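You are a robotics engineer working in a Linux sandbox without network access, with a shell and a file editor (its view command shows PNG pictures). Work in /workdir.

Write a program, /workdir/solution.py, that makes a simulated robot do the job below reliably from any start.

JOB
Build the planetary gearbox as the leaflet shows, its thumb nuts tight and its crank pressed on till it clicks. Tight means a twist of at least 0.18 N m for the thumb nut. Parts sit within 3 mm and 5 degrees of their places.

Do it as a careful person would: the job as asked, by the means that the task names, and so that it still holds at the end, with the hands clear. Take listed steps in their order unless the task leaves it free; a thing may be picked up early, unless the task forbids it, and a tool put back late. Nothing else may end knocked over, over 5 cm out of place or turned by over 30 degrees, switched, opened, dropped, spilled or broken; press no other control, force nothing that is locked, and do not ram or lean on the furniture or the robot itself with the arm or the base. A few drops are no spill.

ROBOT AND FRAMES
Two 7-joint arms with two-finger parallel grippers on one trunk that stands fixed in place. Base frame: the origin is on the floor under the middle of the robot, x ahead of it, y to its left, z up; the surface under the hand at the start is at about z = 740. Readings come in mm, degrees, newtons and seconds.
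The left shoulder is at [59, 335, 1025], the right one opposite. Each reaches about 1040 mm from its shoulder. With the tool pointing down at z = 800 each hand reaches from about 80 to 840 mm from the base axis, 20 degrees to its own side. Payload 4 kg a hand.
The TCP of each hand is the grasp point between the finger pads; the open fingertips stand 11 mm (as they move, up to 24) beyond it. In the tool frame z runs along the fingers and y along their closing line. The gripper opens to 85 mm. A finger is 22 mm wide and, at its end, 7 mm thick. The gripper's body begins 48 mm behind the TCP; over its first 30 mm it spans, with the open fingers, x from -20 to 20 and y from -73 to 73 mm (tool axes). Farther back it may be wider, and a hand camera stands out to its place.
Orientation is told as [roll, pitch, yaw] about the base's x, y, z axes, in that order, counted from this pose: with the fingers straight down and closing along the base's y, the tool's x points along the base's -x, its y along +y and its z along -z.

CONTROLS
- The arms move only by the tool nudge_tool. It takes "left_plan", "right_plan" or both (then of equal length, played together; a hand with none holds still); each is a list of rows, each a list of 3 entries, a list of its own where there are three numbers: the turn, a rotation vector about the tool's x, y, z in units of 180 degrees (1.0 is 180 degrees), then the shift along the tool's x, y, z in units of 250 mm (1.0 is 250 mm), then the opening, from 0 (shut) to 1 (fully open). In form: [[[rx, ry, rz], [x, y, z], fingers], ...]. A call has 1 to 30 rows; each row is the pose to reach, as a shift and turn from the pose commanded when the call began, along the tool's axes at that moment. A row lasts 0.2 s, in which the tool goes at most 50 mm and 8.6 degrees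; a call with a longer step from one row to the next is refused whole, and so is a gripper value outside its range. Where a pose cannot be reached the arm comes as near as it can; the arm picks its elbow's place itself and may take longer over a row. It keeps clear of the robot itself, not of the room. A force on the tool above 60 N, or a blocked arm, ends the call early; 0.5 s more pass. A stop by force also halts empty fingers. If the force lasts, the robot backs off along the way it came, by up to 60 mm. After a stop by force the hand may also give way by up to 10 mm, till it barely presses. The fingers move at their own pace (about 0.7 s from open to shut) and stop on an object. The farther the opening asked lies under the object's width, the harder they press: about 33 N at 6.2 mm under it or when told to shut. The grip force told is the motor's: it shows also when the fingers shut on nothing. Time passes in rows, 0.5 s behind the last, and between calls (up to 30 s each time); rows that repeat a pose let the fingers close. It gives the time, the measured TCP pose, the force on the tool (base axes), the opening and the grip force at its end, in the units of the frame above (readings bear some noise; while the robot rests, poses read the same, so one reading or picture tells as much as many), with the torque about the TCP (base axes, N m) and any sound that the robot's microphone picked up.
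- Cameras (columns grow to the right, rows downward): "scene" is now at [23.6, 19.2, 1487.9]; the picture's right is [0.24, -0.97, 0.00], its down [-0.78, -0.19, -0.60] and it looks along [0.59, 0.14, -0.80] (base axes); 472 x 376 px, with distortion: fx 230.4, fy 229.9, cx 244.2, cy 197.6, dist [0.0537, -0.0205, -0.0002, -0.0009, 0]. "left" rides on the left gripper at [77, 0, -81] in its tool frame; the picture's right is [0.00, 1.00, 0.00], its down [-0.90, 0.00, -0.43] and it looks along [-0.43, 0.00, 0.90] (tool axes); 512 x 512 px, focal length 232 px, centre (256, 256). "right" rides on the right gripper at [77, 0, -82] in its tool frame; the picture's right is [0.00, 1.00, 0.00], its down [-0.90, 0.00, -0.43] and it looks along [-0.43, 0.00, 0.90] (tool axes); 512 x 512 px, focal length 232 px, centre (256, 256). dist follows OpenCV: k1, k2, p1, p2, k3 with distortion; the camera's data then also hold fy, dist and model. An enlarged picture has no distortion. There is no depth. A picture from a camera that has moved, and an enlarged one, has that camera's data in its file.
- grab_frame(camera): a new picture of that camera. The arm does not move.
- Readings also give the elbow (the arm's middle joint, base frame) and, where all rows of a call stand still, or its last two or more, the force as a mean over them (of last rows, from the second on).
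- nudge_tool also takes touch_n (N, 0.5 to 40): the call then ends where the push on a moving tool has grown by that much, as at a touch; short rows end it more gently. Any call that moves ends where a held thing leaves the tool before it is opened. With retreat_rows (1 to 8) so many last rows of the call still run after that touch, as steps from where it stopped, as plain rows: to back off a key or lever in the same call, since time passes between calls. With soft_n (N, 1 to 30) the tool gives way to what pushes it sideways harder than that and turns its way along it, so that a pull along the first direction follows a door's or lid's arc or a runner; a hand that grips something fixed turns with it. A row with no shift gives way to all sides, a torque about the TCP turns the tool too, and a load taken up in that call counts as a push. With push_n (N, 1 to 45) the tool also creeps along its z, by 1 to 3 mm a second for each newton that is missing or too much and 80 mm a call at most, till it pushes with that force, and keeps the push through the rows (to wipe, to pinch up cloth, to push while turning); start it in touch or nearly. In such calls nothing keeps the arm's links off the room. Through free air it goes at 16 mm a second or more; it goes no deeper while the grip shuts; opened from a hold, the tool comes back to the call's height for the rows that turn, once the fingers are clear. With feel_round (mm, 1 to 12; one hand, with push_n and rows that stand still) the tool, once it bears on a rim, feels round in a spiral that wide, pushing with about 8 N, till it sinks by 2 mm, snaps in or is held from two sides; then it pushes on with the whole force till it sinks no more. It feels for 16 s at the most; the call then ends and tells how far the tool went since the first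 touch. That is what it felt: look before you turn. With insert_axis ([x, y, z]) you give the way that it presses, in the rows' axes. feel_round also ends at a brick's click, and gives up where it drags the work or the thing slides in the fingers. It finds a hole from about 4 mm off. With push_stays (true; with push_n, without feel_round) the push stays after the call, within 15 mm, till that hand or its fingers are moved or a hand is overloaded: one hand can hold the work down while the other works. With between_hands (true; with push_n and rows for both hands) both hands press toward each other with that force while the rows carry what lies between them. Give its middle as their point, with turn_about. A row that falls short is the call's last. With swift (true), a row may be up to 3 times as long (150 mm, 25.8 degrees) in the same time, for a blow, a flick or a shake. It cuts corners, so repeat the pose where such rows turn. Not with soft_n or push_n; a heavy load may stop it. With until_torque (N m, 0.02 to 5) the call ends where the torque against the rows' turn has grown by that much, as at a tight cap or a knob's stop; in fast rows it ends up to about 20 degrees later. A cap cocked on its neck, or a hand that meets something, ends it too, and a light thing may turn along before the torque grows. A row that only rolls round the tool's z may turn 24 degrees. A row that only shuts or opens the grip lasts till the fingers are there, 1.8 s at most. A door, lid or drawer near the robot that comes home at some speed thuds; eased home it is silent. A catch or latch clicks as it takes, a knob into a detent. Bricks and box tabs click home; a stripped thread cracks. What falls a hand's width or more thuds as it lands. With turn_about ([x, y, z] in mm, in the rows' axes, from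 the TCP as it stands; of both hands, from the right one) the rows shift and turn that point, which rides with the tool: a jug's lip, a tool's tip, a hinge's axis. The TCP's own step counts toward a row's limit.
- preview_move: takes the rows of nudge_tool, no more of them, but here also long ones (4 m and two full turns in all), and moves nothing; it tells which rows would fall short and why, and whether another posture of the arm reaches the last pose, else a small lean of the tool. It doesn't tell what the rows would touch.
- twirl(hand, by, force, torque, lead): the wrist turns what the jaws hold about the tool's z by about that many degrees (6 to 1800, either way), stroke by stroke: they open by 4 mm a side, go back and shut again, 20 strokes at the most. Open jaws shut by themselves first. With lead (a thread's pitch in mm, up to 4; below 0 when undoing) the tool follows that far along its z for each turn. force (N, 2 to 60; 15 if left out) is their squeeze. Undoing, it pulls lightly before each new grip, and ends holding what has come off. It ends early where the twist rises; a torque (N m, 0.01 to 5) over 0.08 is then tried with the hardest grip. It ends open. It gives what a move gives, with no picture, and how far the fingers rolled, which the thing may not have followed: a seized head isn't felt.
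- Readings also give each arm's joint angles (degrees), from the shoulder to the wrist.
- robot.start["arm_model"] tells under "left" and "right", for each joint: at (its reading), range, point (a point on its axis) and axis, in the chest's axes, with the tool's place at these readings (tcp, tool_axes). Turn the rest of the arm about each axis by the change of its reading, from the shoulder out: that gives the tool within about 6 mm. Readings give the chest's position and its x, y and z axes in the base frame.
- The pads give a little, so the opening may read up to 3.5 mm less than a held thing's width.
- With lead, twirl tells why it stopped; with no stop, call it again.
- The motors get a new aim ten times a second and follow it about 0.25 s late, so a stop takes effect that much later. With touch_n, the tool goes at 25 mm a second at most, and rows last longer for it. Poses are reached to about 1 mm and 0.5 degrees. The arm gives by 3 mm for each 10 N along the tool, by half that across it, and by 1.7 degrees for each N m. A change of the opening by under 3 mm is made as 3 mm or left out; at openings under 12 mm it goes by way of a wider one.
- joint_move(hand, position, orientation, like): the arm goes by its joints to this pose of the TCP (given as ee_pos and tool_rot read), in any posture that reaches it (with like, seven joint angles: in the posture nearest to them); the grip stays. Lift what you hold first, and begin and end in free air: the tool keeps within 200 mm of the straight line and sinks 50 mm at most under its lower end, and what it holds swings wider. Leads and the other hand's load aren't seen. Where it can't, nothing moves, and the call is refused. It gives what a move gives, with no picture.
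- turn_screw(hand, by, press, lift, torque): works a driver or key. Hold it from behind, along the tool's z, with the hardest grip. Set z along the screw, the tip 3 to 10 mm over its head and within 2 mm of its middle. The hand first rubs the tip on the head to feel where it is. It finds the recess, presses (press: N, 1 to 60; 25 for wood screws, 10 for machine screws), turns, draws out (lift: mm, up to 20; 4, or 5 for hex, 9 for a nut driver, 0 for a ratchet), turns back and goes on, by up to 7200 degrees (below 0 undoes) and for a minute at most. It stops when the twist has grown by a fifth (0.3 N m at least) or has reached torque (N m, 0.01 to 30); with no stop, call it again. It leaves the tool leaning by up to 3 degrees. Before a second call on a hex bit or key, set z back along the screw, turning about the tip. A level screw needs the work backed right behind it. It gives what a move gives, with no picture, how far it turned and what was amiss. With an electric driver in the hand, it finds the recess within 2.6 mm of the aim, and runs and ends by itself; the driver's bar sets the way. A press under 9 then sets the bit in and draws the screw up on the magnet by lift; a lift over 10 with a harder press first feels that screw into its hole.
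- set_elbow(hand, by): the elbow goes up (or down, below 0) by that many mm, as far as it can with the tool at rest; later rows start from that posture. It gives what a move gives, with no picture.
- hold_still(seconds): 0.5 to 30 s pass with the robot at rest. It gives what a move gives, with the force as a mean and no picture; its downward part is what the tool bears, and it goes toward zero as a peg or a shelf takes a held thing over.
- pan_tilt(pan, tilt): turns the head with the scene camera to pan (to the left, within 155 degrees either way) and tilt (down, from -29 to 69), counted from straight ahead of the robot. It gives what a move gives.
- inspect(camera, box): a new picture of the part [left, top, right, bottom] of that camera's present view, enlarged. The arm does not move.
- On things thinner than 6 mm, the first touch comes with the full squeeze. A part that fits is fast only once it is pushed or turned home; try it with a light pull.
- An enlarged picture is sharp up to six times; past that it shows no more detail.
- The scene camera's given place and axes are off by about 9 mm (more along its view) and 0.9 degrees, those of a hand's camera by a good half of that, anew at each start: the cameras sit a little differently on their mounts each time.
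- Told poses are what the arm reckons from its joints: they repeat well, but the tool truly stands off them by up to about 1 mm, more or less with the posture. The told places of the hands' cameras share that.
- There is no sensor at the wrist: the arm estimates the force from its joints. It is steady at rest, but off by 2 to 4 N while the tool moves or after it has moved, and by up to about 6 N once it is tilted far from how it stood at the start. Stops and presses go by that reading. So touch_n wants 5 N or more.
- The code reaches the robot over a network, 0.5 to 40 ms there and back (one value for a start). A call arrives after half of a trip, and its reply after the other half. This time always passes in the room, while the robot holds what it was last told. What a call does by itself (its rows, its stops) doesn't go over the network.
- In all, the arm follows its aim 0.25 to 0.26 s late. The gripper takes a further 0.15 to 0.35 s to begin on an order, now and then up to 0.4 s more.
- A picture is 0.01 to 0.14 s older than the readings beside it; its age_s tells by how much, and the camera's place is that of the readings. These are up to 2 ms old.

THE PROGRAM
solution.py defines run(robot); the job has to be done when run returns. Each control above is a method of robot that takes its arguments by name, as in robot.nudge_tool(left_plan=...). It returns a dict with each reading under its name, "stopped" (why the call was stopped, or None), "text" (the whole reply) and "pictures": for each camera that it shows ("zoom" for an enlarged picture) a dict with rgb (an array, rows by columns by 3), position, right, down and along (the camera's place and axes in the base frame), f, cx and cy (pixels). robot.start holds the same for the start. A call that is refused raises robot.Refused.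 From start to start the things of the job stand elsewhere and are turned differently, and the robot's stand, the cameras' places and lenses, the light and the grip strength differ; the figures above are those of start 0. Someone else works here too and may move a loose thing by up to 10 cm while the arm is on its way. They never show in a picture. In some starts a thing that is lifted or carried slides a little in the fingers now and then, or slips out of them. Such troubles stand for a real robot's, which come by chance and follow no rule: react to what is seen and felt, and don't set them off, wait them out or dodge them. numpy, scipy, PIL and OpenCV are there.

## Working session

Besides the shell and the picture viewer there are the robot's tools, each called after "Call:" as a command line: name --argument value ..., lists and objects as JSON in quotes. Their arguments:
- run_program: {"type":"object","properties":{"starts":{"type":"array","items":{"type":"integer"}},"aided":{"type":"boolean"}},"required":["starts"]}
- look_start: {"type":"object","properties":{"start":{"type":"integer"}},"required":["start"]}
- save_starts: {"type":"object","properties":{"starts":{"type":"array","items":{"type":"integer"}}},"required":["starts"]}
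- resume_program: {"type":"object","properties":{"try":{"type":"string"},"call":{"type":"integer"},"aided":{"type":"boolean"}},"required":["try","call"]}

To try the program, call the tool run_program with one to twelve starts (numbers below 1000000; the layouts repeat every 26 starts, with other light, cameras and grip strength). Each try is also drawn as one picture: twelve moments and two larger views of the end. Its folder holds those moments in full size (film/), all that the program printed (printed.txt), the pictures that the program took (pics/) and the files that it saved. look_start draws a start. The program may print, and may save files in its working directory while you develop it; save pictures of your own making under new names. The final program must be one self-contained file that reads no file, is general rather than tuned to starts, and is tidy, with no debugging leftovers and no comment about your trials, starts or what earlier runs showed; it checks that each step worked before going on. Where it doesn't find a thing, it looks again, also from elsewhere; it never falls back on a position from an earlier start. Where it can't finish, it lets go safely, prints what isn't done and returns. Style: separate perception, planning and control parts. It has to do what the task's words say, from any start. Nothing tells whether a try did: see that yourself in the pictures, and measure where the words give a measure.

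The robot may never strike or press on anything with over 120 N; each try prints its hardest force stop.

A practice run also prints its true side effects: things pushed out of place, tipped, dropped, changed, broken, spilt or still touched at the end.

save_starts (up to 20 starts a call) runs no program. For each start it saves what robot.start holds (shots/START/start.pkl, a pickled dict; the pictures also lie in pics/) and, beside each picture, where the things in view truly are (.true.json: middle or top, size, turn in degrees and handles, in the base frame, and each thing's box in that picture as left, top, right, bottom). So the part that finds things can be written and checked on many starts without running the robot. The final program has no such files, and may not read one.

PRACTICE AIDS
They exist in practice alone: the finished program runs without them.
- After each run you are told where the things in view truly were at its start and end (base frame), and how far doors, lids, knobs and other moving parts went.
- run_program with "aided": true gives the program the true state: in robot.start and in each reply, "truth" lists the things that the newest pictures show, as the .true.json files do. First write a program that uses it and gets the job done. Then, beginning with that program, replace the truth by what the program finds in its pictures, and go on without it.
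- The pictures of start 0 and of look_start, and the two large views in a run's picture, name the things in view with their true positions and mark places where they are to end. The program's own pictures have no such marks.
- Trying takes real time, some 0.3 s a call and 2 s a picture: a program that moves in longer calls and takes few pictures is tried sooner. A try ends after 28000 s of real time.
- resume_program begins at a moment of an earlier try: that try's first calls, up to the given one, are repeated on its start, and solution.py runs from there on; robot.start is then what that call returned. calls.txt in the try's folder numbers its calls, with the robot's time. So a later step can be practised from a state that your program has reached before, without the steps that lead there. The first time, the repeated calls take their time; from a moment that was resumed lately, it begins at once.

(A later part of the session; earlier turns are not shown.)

Call:
run_program --starts '[39,40,41,42,43,45]'

```text
start 39: the program ran to its end; ended at 3439 s after 1215 calls; force stops 0; side effects: none; picture: runs/040_start39/film.png
truly, at the start (base frame, mm): gearbox base middle [631.0, 155.0, 772.0], turned -89.0 degrees; large bearing middle [754.0, 218.0, 744.0], turned -103.0 degrees; large bearing middle [752.0, 100.0, 744.0], turned -140.0 degrees; planet carrier middle [578.0, 520.0, 758.0], turned 112.0 degrees; brass bush middle [472.0, 112.0, 751.0], turned -59.0 degrees; planet gear middle [496.0, -162.0, 750.0], turned 111.0 degrees; brass bush middle [593.0, -116.0, 751.0], turned -43.0 degrees; planet gear middle [624.0, -186.0, 750.0], turned -128.0 degrees; brass bush middle [418.0, 163.0, 751.0], turned 104.0 degrees; planet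 gear middle [641.0, -302.0, 750.0], turned 38.0 degrees; sun gear middle [392.0, -14.0, 764.0], turned -119.0 degrees; ring gear middle [556.0, 325.0, 754.0], turned 77.0 degrees; spacer middle [609.0, -43.0, 746.0], turned -3.0 degrees; spacer middle [524.0, 14.0, 746.0], turned 6.0 degrees; spacer middle [552.0, -78.0, 746.0], turned -6.0 degrees; top bridge middle [738.0, 331.0, 744.0], turned -73.0 degrees
truly, at the end (base frame, mm): gearbox base middle [630.0, 155.0, 772.0], turned -91.0 degrees; large bearing middle [622.0, 155.0, 797.0], turned 153.0 degrees; large bearing middle [622.0, 155.0, 754.0], turned -125.0 degrees; planet carrier middle [626.0, 149.0, 769.0], turned 29.0 degrees; brass bush middle [637.0, 129.0, 774.0], turned -61.0 degrees; planet gear middle [637.0, 129.0, 775.0], turned 133.0 degrees; brass bush middle [638.0, 181.0, 774.0], turned 0.0 degrees; planet gear middle [638.0, 181.0, 775.0], turned 15.0 degrees; brass bush middle [593.0, 156.0, 774.0], turned -36.0 degrees; planet gear middle [593.0, 156.0, 775.0], turned 105.0 degrees; sun gear middle [623.0, 155.0, 787.0], turned -31.0 degrees; ring gear middle [618.0, 148.0, 763.0], turned 149.0 degrees; spacer middle [591.0, 102.0, 783.0], turned 11.0 degrees; spacer middle [685.0, 154.0, 783.0], turned 20.0 degrees; spacer middle [593.0, 209.0, 783.0], turned 9.0 degrees; top bridge middle [638.0, 155.0, 793.0], turned -91.0 degrees
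lower bearing: the bearing slipped out of the fingers
lower bearing: the bearing is not where it was
lower bearing: the bearing is not where it was
lower bearing: the bearing slipped out of the fingers
lower bearing: the bearing is not where it was
lower bearing: the bearing is not where it was
bush 1: the bush slipped out of the fingers
bush 3: the bush slipped out of the fingers
planet gear 2: the planet gear slipped out of the fingers
upper bearing: no bearing is in sight
upper bearing: the bearing slipped out of the fingers
thumb nut 1: the thumb nut has slid in the fingers
thumb nut 2: the thumb nut slipped out of the fingers
thumb nut 3: the thumb nut slipped out of the fingers
The gearbox is built.

start 40: the program ran to its end; ended at 4344 s after 1596 calls; force stops 0; side effects: gb bearing on the floor; picture: runs/040_start40/film.png
truly, at the start (base frame, mm): gearbox base middle [614.0, 102.0, 772.0], turned -90.0 degrees; large bearing middle [420.0, 104.0, 744.0], turned 100.0 degrees; large bearing middle [543.0, -73.0, 744.0], turned -8.0 degrees; planet carrier middle [617.0, 480.0, 758.0], turned 158.0 degrees; brass bush middle [776.0, -92.0, 751.0], turned -75.0 degrees; planet gear middle [460.0, 48.0, 750.0], turned -30.0 degrees; brass bush middle [409.0, -170.0, 751.0], turned 105.0 degrees; planet gear middle [352.0, -124.0, 750.0], turned -136.0 degrees; brass bush middle [749.0, -220.0, 751.0], turned -163.0 degrees; planet gear middle [660.0, -131.0, 750.0], turned -58.0 degrees; sun gear middle [748.0, 26.0, 764.0], turned 100.0 degrees; ring gear middle [527.0, 298.0, 754.0], turned 174.0 degrees; spacer middle [750.0, -28.0, 746.0], turned -100.0 degrees; spacer middle [562.0, -33.0, 746.0], turned 178.0 degrees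; spacer middle [490.0, -90.0, 746.0], turned -132.0 degrees; top bridge middle [731.0, 291.0, 744.0], turned -82.0 degrees
truly, at the end (base frame, mm): gearbox base middle [614.0, 102.0, 772.0], turned -90.0 degrees; large bearing middle [114.0, 236.0, 14.0], turned 162.0 degrees; large bearing middle [607.0, 102.0, 754.0], turned 37.0 degrees; planet carrier middle [610.0, 108.0, 769.0], turned 152.0 degrees; planet gear middle [623.0, 76.0, 775.0], turned -21.0 degrees; brass bush middle [623.0, 76.0, 774.0], turned 126.0 degrees; planet gear middle [510.0, -1030.0, 754.0], turned 85.0 degrees; brass bush middle [577.0, 101.0, 774.0], turned 178.0 degrees; planet gear middle [621.0, 128.0, 775.0], turned 42.0 degrees; sun gear middle [748.0, 26.0, 764.0], turned 100.0 degrees; ring gear middle [527.0, 298.0, 754.0], turned 174.0 degrees; spacer middle [750.0, -28.0, 746.0], turned -100.0 degrees; spacer middle [591.0, -21.0, 746.0], turned -179.0 degrees; spacer middle [485.0, -95.0, 746.0], turned -130.0 degrees; top bridge middle [731.0, 291.0, 744.0], turned -82.0 degrees; thumb nut middle [636.0, -45.0, 747.0], turned 132.0 degrees
lower bearing: the bearing slipped out of the fingers
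solution.py:1148: RuntimeWarning: overflow encountered in multiply
  return np.maximum(1 - self.gaps[way, pixels[..., 1], pixels[..., 0]] * points[..., 2] / (self.picture.f * width), 0)
lower bearing: the bearing slipped out of the fingers
lower bearing: the bearing is not where it was
planet gear 2: the planet gear slipped out of the fingers
planet gear 3: no planet gear is in sight
planet gear 3: no planet gear is in sight
planet gear 3: no planet gear is in sight
planet gear 3: no planet gear is in sight
planet gear 3: no planet gear is in sight
planet gear 3: no planet gear is in sight
planet gear 3: no planet gear is in sight
planet gear 3: no planet gear is in sight
planet gear 3: no planet gear is in sight
Stopped, because no planet gear is in sight. Not done: planet gear 3, sun gear, ring gear, spacer 1, spacer 2, spacer 3, bridge, upper bearing, thumb nut 1, thumb nut 2, thumb nut 3, crank.

start 41: the program ran to its end; ended at 4204 s after 1488 calls; force stops 0; side effects: none; picture: runs/040_start41/film.png
truly, at the start (base frame, mm): gearbox base middle [594.0, 47.0, 772.0], turned -86.0 degrees; large bearing middle [604.0, -259.0, 744.0], turned 109.0 degrees; large bearing middle [721.0, -167.0, 744.0], turned -148.0 degrees; planet carrier middle [652.0, 399.0, 758.0], turned 178.0 degrees; brass bush middle [460.0, 24.0, 751.0], turned 110.0 degrees; planet gear middle [640.0, -401.0, 750.0], turned -178.0 degrees; brass bush middle [726.0, -68.0, 751.0], turned 113.0 degrees; planet gear middle [476.0, -308.0, 750.0], turned 110.0 degrees; brass bush middle [488.0, -93.0, 751.0], turned 117.0 degrees; planet gear middle [670.0, -304.0, 750.0], turned 56.0 degrees; sun gear middle [384.0, -201.0, 764.0], turned -18.0 degrees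; ring gear middle [517.0, 237.0, 754.0], turned 77.0 degrees; spacer middle [581.0, -117.0, 746.0], turned -126.0 degrees; spacer middle [749.0, -117.0, 746.0], turned 93.0 degrees; spacer middle [565.0, -179.0, 746.0], turned -26.0 degrees; top bridge middle [699.0, 220.0, 744.0], turned -81.0 degrees
truly, at the end (base frame, mm): gearbox base middle [595.0, 47.0, 772.0], turned -88.0 degrees; large bearing middle [586.0, 47.0, 754.0], turned 22.0 degrees; large bearing middle [587.0, 47.0, 797.0], turned -169.0 degrees; planet carrier middle [590.0, 54.0, 769.0], turned 152.0 degrees; brass bush middle [603.0, 22.0, 774.0], turned 111.0 degrees; planet gear middle [557.0, 46.0, 775.0], turned -104.0 degrees; brass bush middle [557.0, 46.0, 774.0], turned 136.0 degrees; planet gear middle [602.0, 22.0, 775.0], turned 166.0 degrees; brass bush middle [601.0, 73.0, 774.0], turned 107.0 degrees; planet gear middle [601.0, 73.0, 775.0], turned 47.0 degrees; sun gear middle [587.0, 47.0, 787.0], turned 32.0 degrees; ring gear middle [594.0, 47.0, 763.0], turned -89.0 degrees; spacer middle [648.0, 49.0, 783.0], turned -109.0 degrees; spacer middle [557.0, -8.0, 783.0], turned 86.0 degrees; spacer middle [554.0, 100.0, 783.0], turned 5.0 degrees; top bridge middle [602.0, 47.0, 793.0], turned -88.0 degrees
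lower bearing: the bearing slipped out of the fingers
bush 2: the bush slipped out of the fingers
bush 3: the bush slipped out of the fingers
ring gear: the ring gear slipped out of the fingers
ring gear: the ring gear lies otherwise than it seemed
ring gear: the ring gear is not where it was
ring gear: the ring gear lies otherwise than it seemed
ring gear: the ring gear is not where it was
ring gear: no ring gear is in sight
ring gear: the fingers missed the ring gear
spacer 3: the spacer slipped out of the fingers
upper bearing: the bearing slipped out of the fingers
thumb nut 2: the thumb nut slipped out of the fingers
thumb nut 3: the thumb nut slipped out of the fingers
crank: the crank slipped out of the fingers
The gearbox is built.

start 42: the program ran to its end; ended at 1280 s after 545 calls; force stops 0; side effects: none; picture: runs/040_start42/film.png
truly, at the start (base frame, mm): gearbox base middle [583.0, 157.0, 772.0], turned -91.0 degrees; large bearing middle [604.0, 35.0, 744.0], turned 173.0 degrees; large bearing middle [787.0, 131.0, 744.0], turned 85.0 degrees; planet carrier middle [460.0, 560.0, 758.0], turned -70.0 degrees; brass bush middle [765.0, 88.0, 751.0], turned 124.0 degrees; planet gear middle [553.0, -35.0, 750.0], turned 102.0 degrees; brass bush middle [644.0, -139.0, 751.0], turned -21.0 degrees; planet gear middle [588.0, -146.0, 750.0], turned -86.0 degrees; brass bush middle [543.0, 42.0, 751.0], turned 78.0 degrees; planet gear middle [435.0, -249.0, 750.0], turned -162.0 degrees; sun gear middle [408.0, -46.0, 764.0], turned 46.0 degrees; ring gear middle [472.0, 330.0, 754.0], turned -173.0 degrees; spacer middle [676.0, -205.0, 746.0], turned -135.0 degrees; spacer middle [618.0, -231.0, 746.0], turned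 -180.0 degrees; spacer middle [474.0, -144.0, 746.0], turned -179.0 degrees; top bridge middle [709.0, 391.0, 744.0], turned -67.0 degrees
truly, at the end (base frame, mm): gearbox base middle [583.0, 157.0, 772.0], turned -91.0 degrees; large bearing middle [576.0, 158.0, 754.0], turned -28.0 degrees; large bearing middle [787.0, 131.0, 744.0], turned 85.0 degrees; planet carrier middle [568.0, 157.0, 769.0], turned -90.0 degrees; brass bush middle [591.0, 183.0, 774.0], turned 107.0 degrees; planet gear middle [590.0, 132.0, 775.0], turned 104.0 degrees; brass bush middle [546.0, 158.0, 774.0], turned 8.0 degrees; planet gear middle [545.0, 157.0, 775.0], turned -47.0 degrees; brass bush middle [591.0, 132.0, 774.0], turned 92.0 degrees; planet gear middle [590.0, 183.0, 775.0], turned -77.0 degrees; sun gear middle [575.0, 157.0, 787.0], turned 92.0 degrees; ring gear middle [476.0, 211.0, 802.0], turned -151.0 degrees; spacer middle [676.0, -205.0, 746.0], turned -135.0 degrees; spacer middle [474.0, -144.0, 746.0], turned -179.0 degrees; top bridge middle [709.0, 391.0, 744.0], turned -67.0 degrees; thumb nut middle [708.0, 28.0, 747.0], turned 14.0 degrees
lower bearing: the bearing slipped out of the fingers
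bush 3: the bush slipped out of the fingers
sun gear: the sun gear is not where it was
ring gear: the ring gear slipped out of the fingers
ring gear: the fingers met something at the ring gear
ring gear: the fingers met something at the ring gear
ring gear: the fingers met something at the ring gear
ring gear: the fingers met something at the ring gear
ring gear: the fingers met something at the ring gear
ring gear: the fingers met something at the ring gear
ring gear: the fingers met something at the ring gear
ring gear: the fingers met something at the ring gear
Stopped, because the fingers met something at the ring gear. Not done: ring gear, spacer 1, spacer 2, spacer 3, bridge, upper bearing, thumb nut 1, thumb nut 2, thumb nut 3, crank.

start 43: the program ran to its end; ended at 2784 s after 1056 calls; force stops 0; side effects: none; picture: runs/040_start43/film.png
truly, at the start (base frame, mm): gearbox base middle [616.0, 103.0, 772.0], turned -98.0 degrees; large bearing middle [835.0, -165.0, 744.0], turned -86.0 degrees; large bearing middle [574.0, -20.0, 744.0], turned 1.0 degrees; planet carrier middle [771.0, 417.0, 758.0], turned 34.0 degrees; brass bush middle [417.0, -27.0, 751.0], turned -121.0 degrees; planet gear middle [662.0, -197.0, 750.0], turned 108.0 degrees; brass bush middle [559.0, -81.0, 751.0], turned -142.0 degrees; planet gear middle [487.0, 90.0, 750.0], turned 10.0 degrees; brass bush middle [656.0, -283.0, 751.0], turned 1.0 degrees; planet gear middle [485.0, -148.0, 750.0], turned -106.0 degrees; sun gear middle [706.0, -64.0, 764.0], turned 118.0 degrees; ring gear middle [507.0, 456.0, 754.0], turned -42.0 degrees; spacer middle [735.0, -224.0, 746.0], turned 149.0 degrees; spacer middle [673.0, -372.0, 746.0], turned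 32.0 degrees; spacer middle [563.0, -251.0, 746.0], turned 79.0 degrees; top bridge middle [711.0, 289.0, 744.0], turned -92.0 degrees
truly, at the end (base frame, mm): gearbox base middle [616.0, 103.0, 772.0], turned -98.0 degrees; large bearing middle [608.0, 104.0, 797.0], turned -37.0 degrees; large bearing middle [609.0, 104.0, 754.0], turned 79.0 degrees; planet carrier middle [611.0, 97.0, 769.0], turned 22.0 degrees; brass bush middle [620.0, 76.0, 774.0], turned -99.0 degrees; planet gear middle [579.0, 108.0, 775.0], turned 158.0 degrees; brass bush middle [627.0, 127.0, 774.0], turned -103.0 degrees; planet gear middle [620.0, 76.0, 775.0], turned -22.0 degrees; brass bush middle [579.0, 108.0, 774.0], turned 42.0 degrees; planet gear middle [627.0, 127.0, 775.0], turned -22.0 degrees; sun gear middle [608.0, 104.0, 787.0], turned 141.0 degrees; ring gear middle [616.0, 103.0, 763.0], turned -98.0 degrees; spacer middle [585.0, 161.0, 783.0], turned 141.0 degrees; spacer middle [570.0, 55.0, 783.0], turned 111.0 degrees; spacer middle [670.0, 95.0, 783.0], turned 132.0 degrees; top bridge middle [624.0, 102.0, 793.0], turned -98.0 degrees
lower bearing: the fingers missed the bearing
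lower bearing: the bearing slipped out of the fingers
spacer 3: the spacer slipped out of the fingers
upper bearing: the bearing slipped out of the fingers
thumb nut 2: the thumb nut slipped out of the fingers
thumb nut 2: the thumb nut lies the other way round
The gearbox is built.

start 45: the program ran to its end; ended at 2435 s after 900 calls; force stops 0; side effects: none; picture: runs/040_start45/film.png
truly, at the start (base frame, mm): gearbox base middle [525.0, 206.0, 772.0], turned -89.0 degrees; large bearing middle [688.0, 1.0, 744.0], turned -7.0 degrees; large bearing middle [721.0, 234.0, 744.0], turned -150.0 degrees; planet carrier middle [552.0, 598.0, 758.0], turned 35.0 degrees; brass bush middle [676.0, 193.0, 751.0], turned 17.0 degrees; planet gear middle [470.0, -110.0, 750.0], turned -173.0 degrees; brass bush middle [610.0, -95.0, 751.0], turned -173.0 degrees; planet gear middle [855.0, -66.0, 750.0], turned -71.0 degrees; brass bush middle [676.0, -82.0, 751.0], turned -29.0 degrees; planet gear middle [536.0, 54.0, 750.0], turned 44.0 degrees; sun gear middle [659.0, 136.0, 764.0], turned -23.0 degrees; ring gear middle [483.0, 417.0, 754.0], turned -86.0 degrees; spacer middle [477.0, -28.0, 746.0], turned -41.0 degrees; spacer middle [411.0, 126.0, 746.0], turned -120.0 degrees; spacer middle [268.0, -18.0, 746.0], turned -67.0 degrees; top bridge middle [672.0, 441.0, 744.0], turned -67.0 degrees
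truly, at the end (base frame, mm): gearbox base middle [521.0, 208.0, 772.0], turned -93.0 degrees; large bearing middle [513.0, 208.0, 797.0], turned -157.0 degrees; large bearing middle [513.0, 208.0, 754.0], turned 18.0 degrees; planet carrier middle [517.0, 214.0, 769.0], turned 147.0 degrees; brass bush middle [527.0, 181.0, 774.0], turned -5.0 degrees; planet gear middle [529.0, 233.0, 775.0], turned -107.0 degrees; brass bush middle [530.0, 233.0, 774.0], turned -129.0 degrees; planet gear middle [484.0, 209.0, 775.0], turned 13.0 degrees; brass bush middle [484.0, 209.0, 774.0], turned -118.0 degrees; planet gear middle [527.0, 181.0, 775.0], turned 12.0 degrees; sun gear middle [513.0, 208.0, 787.0], turned -33.0 degrees; ring gear middle [521.0, 207.0, 763.0], turned -93.0 degrees; spacer middle [480.0, 156.0, 783.0], turned -66.0 degrees; spacer middle [485.0, 263.0, 783.0], turned -92.0 degrees; spacer middle [575.0, 205.0, 783.0], turned -41.0 degrees; top bridge middle [505.0, 195.0, 793.0], turned 147.0 degrees
lower bearing: the bearing slipped out of the fingers
carrier: the carrier slipped out of the fingers
carrier: the carrier has slid in the fingers
bush 3: the bush slipped out of the fingers
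planet gear 3: the planet gear slipped out of the fingers
spacer 3: the spacer slipped out of the fingers
spacer 3: the spacer slipped out of the fingers
bridge: the bridge slipped out of the fingers
upper bearing: the bearing slipped out of the fingers
The gearbox is built.
```

```bash
cd /workdir; grep -h "  cal" runs/040_*/log.txt; for s in 39 41 42; do python3 dev/sum.py 040_start$s | grep "<" | cut -c1-330; done
```

```text
  cal left 7 [ 0.04 12.36 -3.72] [-0.2   0.65  0.36] miss 0.34
  cal right 7 [ 6.75  6.45 -5.84] [-0.89 -0.44 -0.98] miss 0.47
  cal left 7 [-1.35 -6.87  2.88] [0.28 0.16 0.41] miss 0.4
  cal right 7 [-6.85  2.53 14.8 ] [ 0.13  0.07 -0.15] miss 0.57
  cal left 7 [-0.95 -6.14  3.09] [ 0.62 -0.11  0.7 ] miss 0.46
  cal right 7 [ -1.41   3.81 -11.76] [-0.05  0.03 -0.16] miss 0.3
  cal left 7 [ 1.05 -5.92 -0.76] [ 0.47  0.47 -0.64] miss 0.4
  cal right 7 [ 6.   -1.3  -2.05] [-0.43 -0.14 -0.21] miss 0.16
  cal left 7 [ 4.73 -1.31 -3.39] [-0.25  0.31  0.35] miss 0.63
  cal left 7 [ 6.49  0.23 -1.72] [-0.74 -0.18  0.43] miss 0.46
  cal right 7 [4.01 9.84 0.27] [-0.33  0.53  0.06] miss 0.86
  cal right 7 [ 4.99 12.84  1.8 ] [-0.63 -0.3   0.06] miss 0.87
  cal right 7 [ 4.27 11.52  1.42] [-0.41  0.11 -0.12] miss 0.61
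  cal right 7 [ 2.47 10.06  0.36] [ 0.12  0.46 -0.14] miss 0.92
  cal right 7 [ 4.5  12.03  1.01] [-0.51 -0.04  0.06] miss 0.49
  cal left 7 [-5.49 -2.18 -0.84] [-0.74  0.38  0.18] miss 0.63
  cal left 7 [-8.29 -1.95  0.12] [-0.13  0.3   0.09] miss 0.43
  cal right 7 [ 2.1  10.19  2.82] [-0.59 -1.38 -0.52] miss 0.36
lower bearing @89: Tl <!! DROP lower bearing [661. 189. 863.] 57> <the bearing slipped out of the fingers> on(0.13 0.3) on(0.14 0.8) on(0.13 0.6) <!! STRAY bearing [31, 32, 33] [575.02 159.63 761.71] yaw -124.2 lean 72.2>
lower bearing @128: Tl36 <!! STRAY bearing [35, 36, 37] None> <the bearing is not where it was> on(0.13 0.3) on(0.14 0.8) on(0.14 0.6) <!! STRAY bearing [45, 46, 47] [575.29 158.07 762.31] yaw 15.4 lean 71.7>
lower bearing @177: Tl30 <!! STRAY bearing [49, 50, 51] None> <the bearing is not where it was> on(0.12 0.3) on(0.14 0.8) on(0.15 0.6) <!! STRAY bearing [59, 60, 61] None>
lower bearing @253: Tl33 D <the bearing slipped out of the fingers> on(0.11 0.6) on(0.15 0.8) on(0.15 0.6) <!! STRAY bearing [79, 80, 81] [575.25 158.08 762.  ] yaw 67.7 lean 72.0>
lower bearing @288: Tl30 <!! STRAY bearing [83, 84, 85] None> <the bearing is not where it was> on(0.12 0.6) on(0.13 0.8) on(0.14 0.3) <!! STRAY bearing [93, 94, 95] [574.98 159.7  761.47] yaw -138.6 lean 71.9>
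lower bearing @334: Tl36 <!! STRAY bearing [97, 98, 99] None> <the bearing is not where it was> on(0.12 0.6) on(0.13 0.8) on(0.13 0.6) <!! STRAY bearing [107, 108, 109] None>
bush 1 @506: Tl <!! DROP bush 1 [484. 113. 870.] 32> <the bush slipped out of the fingers>
bush 3 @562: Tr D h(0.85 1.5) Tl40 D. Tl THUD <the bush slipped out of the fingers>
planet 2 @655: Tr D. Tl THUD <!! DROP planet gear 2 [493. 175. 875.] 42> <the planet gear slipped out of the fingers>
upper bearing @887: <no bearing is in sight> on(0.27 0.1) on(0.31 -1.4) on(0.34 -1.6) <!! STRAY bearing [247, 248, 249] None>
upper bearing @944: Tl D. Tl45 D. Tl <!! DROP upper bearing [568. 126. 864.] 43> <the bearing slipped out of the fingers>
nut 1 @1010: Tl h(0.77 1.9) <the thumb nut has slid in the fingers> D.
nut 2 @1054: Tl <!! DROP thumb nut 2 [678.  97. 866.] 42> <the thumb nut slipped out of the fingers> on(0.20 1.2) on(0.24 -0.0) on(0.19 1.3) <!! STRAY thumb nut [290, 291, 292] [683.27  97.78 750.23] yaw 62.9 lean 0.4>
nut 3 @1116: Tr D <the thumb nut slipped out of the fingers>
crank @1157: Tr45 D h(0.91 1.3). Tl LT0.0 on(0.79 0.3) SNAP <!! The gearbox is built.>
lower bearing @91: Tr D. Tl <!! DROP lower bearing [511.  48. 864.] 37> <the bearing slipped out of the fingers>
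bush 2 @188: Tl <!! DROP bush 2 [584.  48. 871.] 47> <the bush slipped out of the fingers> on(0.23 -0.8) on(0.25 -0.9) on(0.22 -0.8) <!! STRAY bush [56, 57, 58] [622.01  53.09 759.  ] yaw -38.7 lean 97.6>
bush 3 @280: Tr12 D. Tl THUD <!! DROP bush 3 [491.  41. 870.] 48> <the bush slipped out of the fingers>
ring @497: Tl <!! DROP ring gear [556. 107. 878.] 54> <the ring gear slipped out of the fingers> on(0.10 -1.4) on(0.11 -1.1) on(0.09 -1.5) <!! STRAY ring gear [125, 126, 127] [674.91 187.32 771.89] yaw 35.2 lean 174.3>
ring @538: Tl45 <!! STRAY ring gear [129, 130, 131] [674.45 187.48 772.14] yaw 173.0 lean 175.8> <the ring gear lies otherwise than it seemed>
ring @552: Tl45 D. Tl <the ring gear is not where it was>
ring @580: Tl <!! STRAY ring gear [137, 138, 139] [ 419.24 -118.7   767.69] yaw -18.4 lean 179.6> <the ring gear lies otherwise than it seemed>
ring @596: Tl38 D h(0.47 0.8) Tl <the ring gear is not where it was> on(0.11 -1.0) on(0.11 -0.9) on(0.08 -1.4) <!! STRAY ring gear [150, 151, 152] None> <!! STRAY ring gear [168, 169, 170] None>
ring @713: <no ring gear is in sight> on(0.11 -1.4) on(0.12 -1.1) on(0.09 -1.6) <!! STRAY ring gear [177, 178, 179] None> <!! STRAY ring gear [195, 196, 197] [502.69 229.45 794.39] yaw 42.8 lean 90.1>
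ring @816: Tl45 <the fingers missed the ring gear>
spacer 3 @914: Tr12 D. Tl THUD <!! DROP spacer 3 [517. -25. 865.] 34> <the spacer slipped out of the fingers> on(0.19 13.7) on(0.11 0.3) on(0.09 1.2) <!! STRAY spacer [233, 234, 235] [538.35  -8.52 756.36] yaw -66.6 lean 87.4>
upper bearing @1052: Tr D Tl THUD <!! DROP upper bearing [483.  43. 864.] 42> <the bearing slipped out of the fingers>
nut 2 @1152: Tr D. Tl <!! DROP thumb nut 2 [542.  41. 867.] 42> <the thumb nut slipped out of the fingers> on(0.14 1.2) on(0.20 0.8) on(0.14 1.2) <!! STRAY thumb nut [284, 285, 286] [553.4   21.8  777.12] yaw 65.4 lean 7.0>
nut 3 @1256: Tr24 D Tl <!! DROP thumb nut 3 [478.  58. 867.] 57> <the thumb nut slipped out of the fingers>
crank @1353: Tr45 D. Tl <!! DROP crank [524.  36. 865.] 37> <the crank slipped out of the fingers>
crank @1396: Tr D Tr D. Tl38 D. Tl h(0.80 1.3) LT0.1 on(0.66 -0.5) SNAP <!! The gearbox is built.>
lower bearing @81: Tl THUD <!! DROP lower bearing [594. 141. 864.] 44> <the bearing slipped out of the fingers> on(0.14 -0.6) on(0.17 -0.3) on(0.18 0.6) <!! STRAY bearing [31, 32, 33] [653.2  127.73 748.7 ] yaw 29.3 lean 1.1>
bush 3 @227: Tr D. Tl THUD <!! DROP bush 3 [501.  73. 870.] 48> <the bush slipped out of the fingers>
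sun @398: Tl <the sun gear is not where it was> on(0.70 -0.2) on(0.73 0.5) on(0.73 -0.0)
ring @445: Tl <!! DROP ring gear [488. 278. 878.] 51> <the ring gear slipped out of the fingers> on(0.20 -1.1) on(0.21 0.8) on(0.21 -1.5) <!! STRAY ring gear [125, 126, 127] [487.38 201.83 794.73] yaw 74.4 lean 90.7>
ring @486: Tl36. <the fingers met something at the ring gear>
ring @494: Tl36. <the fingers met something at the ring gear>
ring @501: Tl36. <the fingers met something at the ring gear>
ring @509: Tl36. <the fingers met something at the ring gear>
ring @517: Tl36. <the fingers met something at the ring gear>
ring @525: Tl36. <the fingers met something at the ring gear>
ring @533: Tl36. <the fingers met something at the ring gear>
ring @540: Tl36. <the fingers met something at the ring gear> <ring gear, spacer 1, spacer 2, spacer 3, bridge, upper bearing, thumb nut 1, thumb nut 2,
```

```bash
cd /workdir && wc -l src/*.py && ls runs | tail -20
```

```text
   133 src/a_head.py
   198 src/b_solids.py
   249 src/c_kit.py
   176 src/d_fit.py
   353 src/e_spot.py
   131 src/e_stray.py
   545 src/f_plan.py
   148 src/g_control.py
   616 src/h_job.py
  2549 total
037_start55
037_start56
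037_start61
037_start63
037_start64
038_start13
038_start14
038_start15
038_start16
038_start17
038_start18
038_start19
039_start13
039_start18
040_start39
040_start40
040_start41
040_start42
040_start43
040_start45
```

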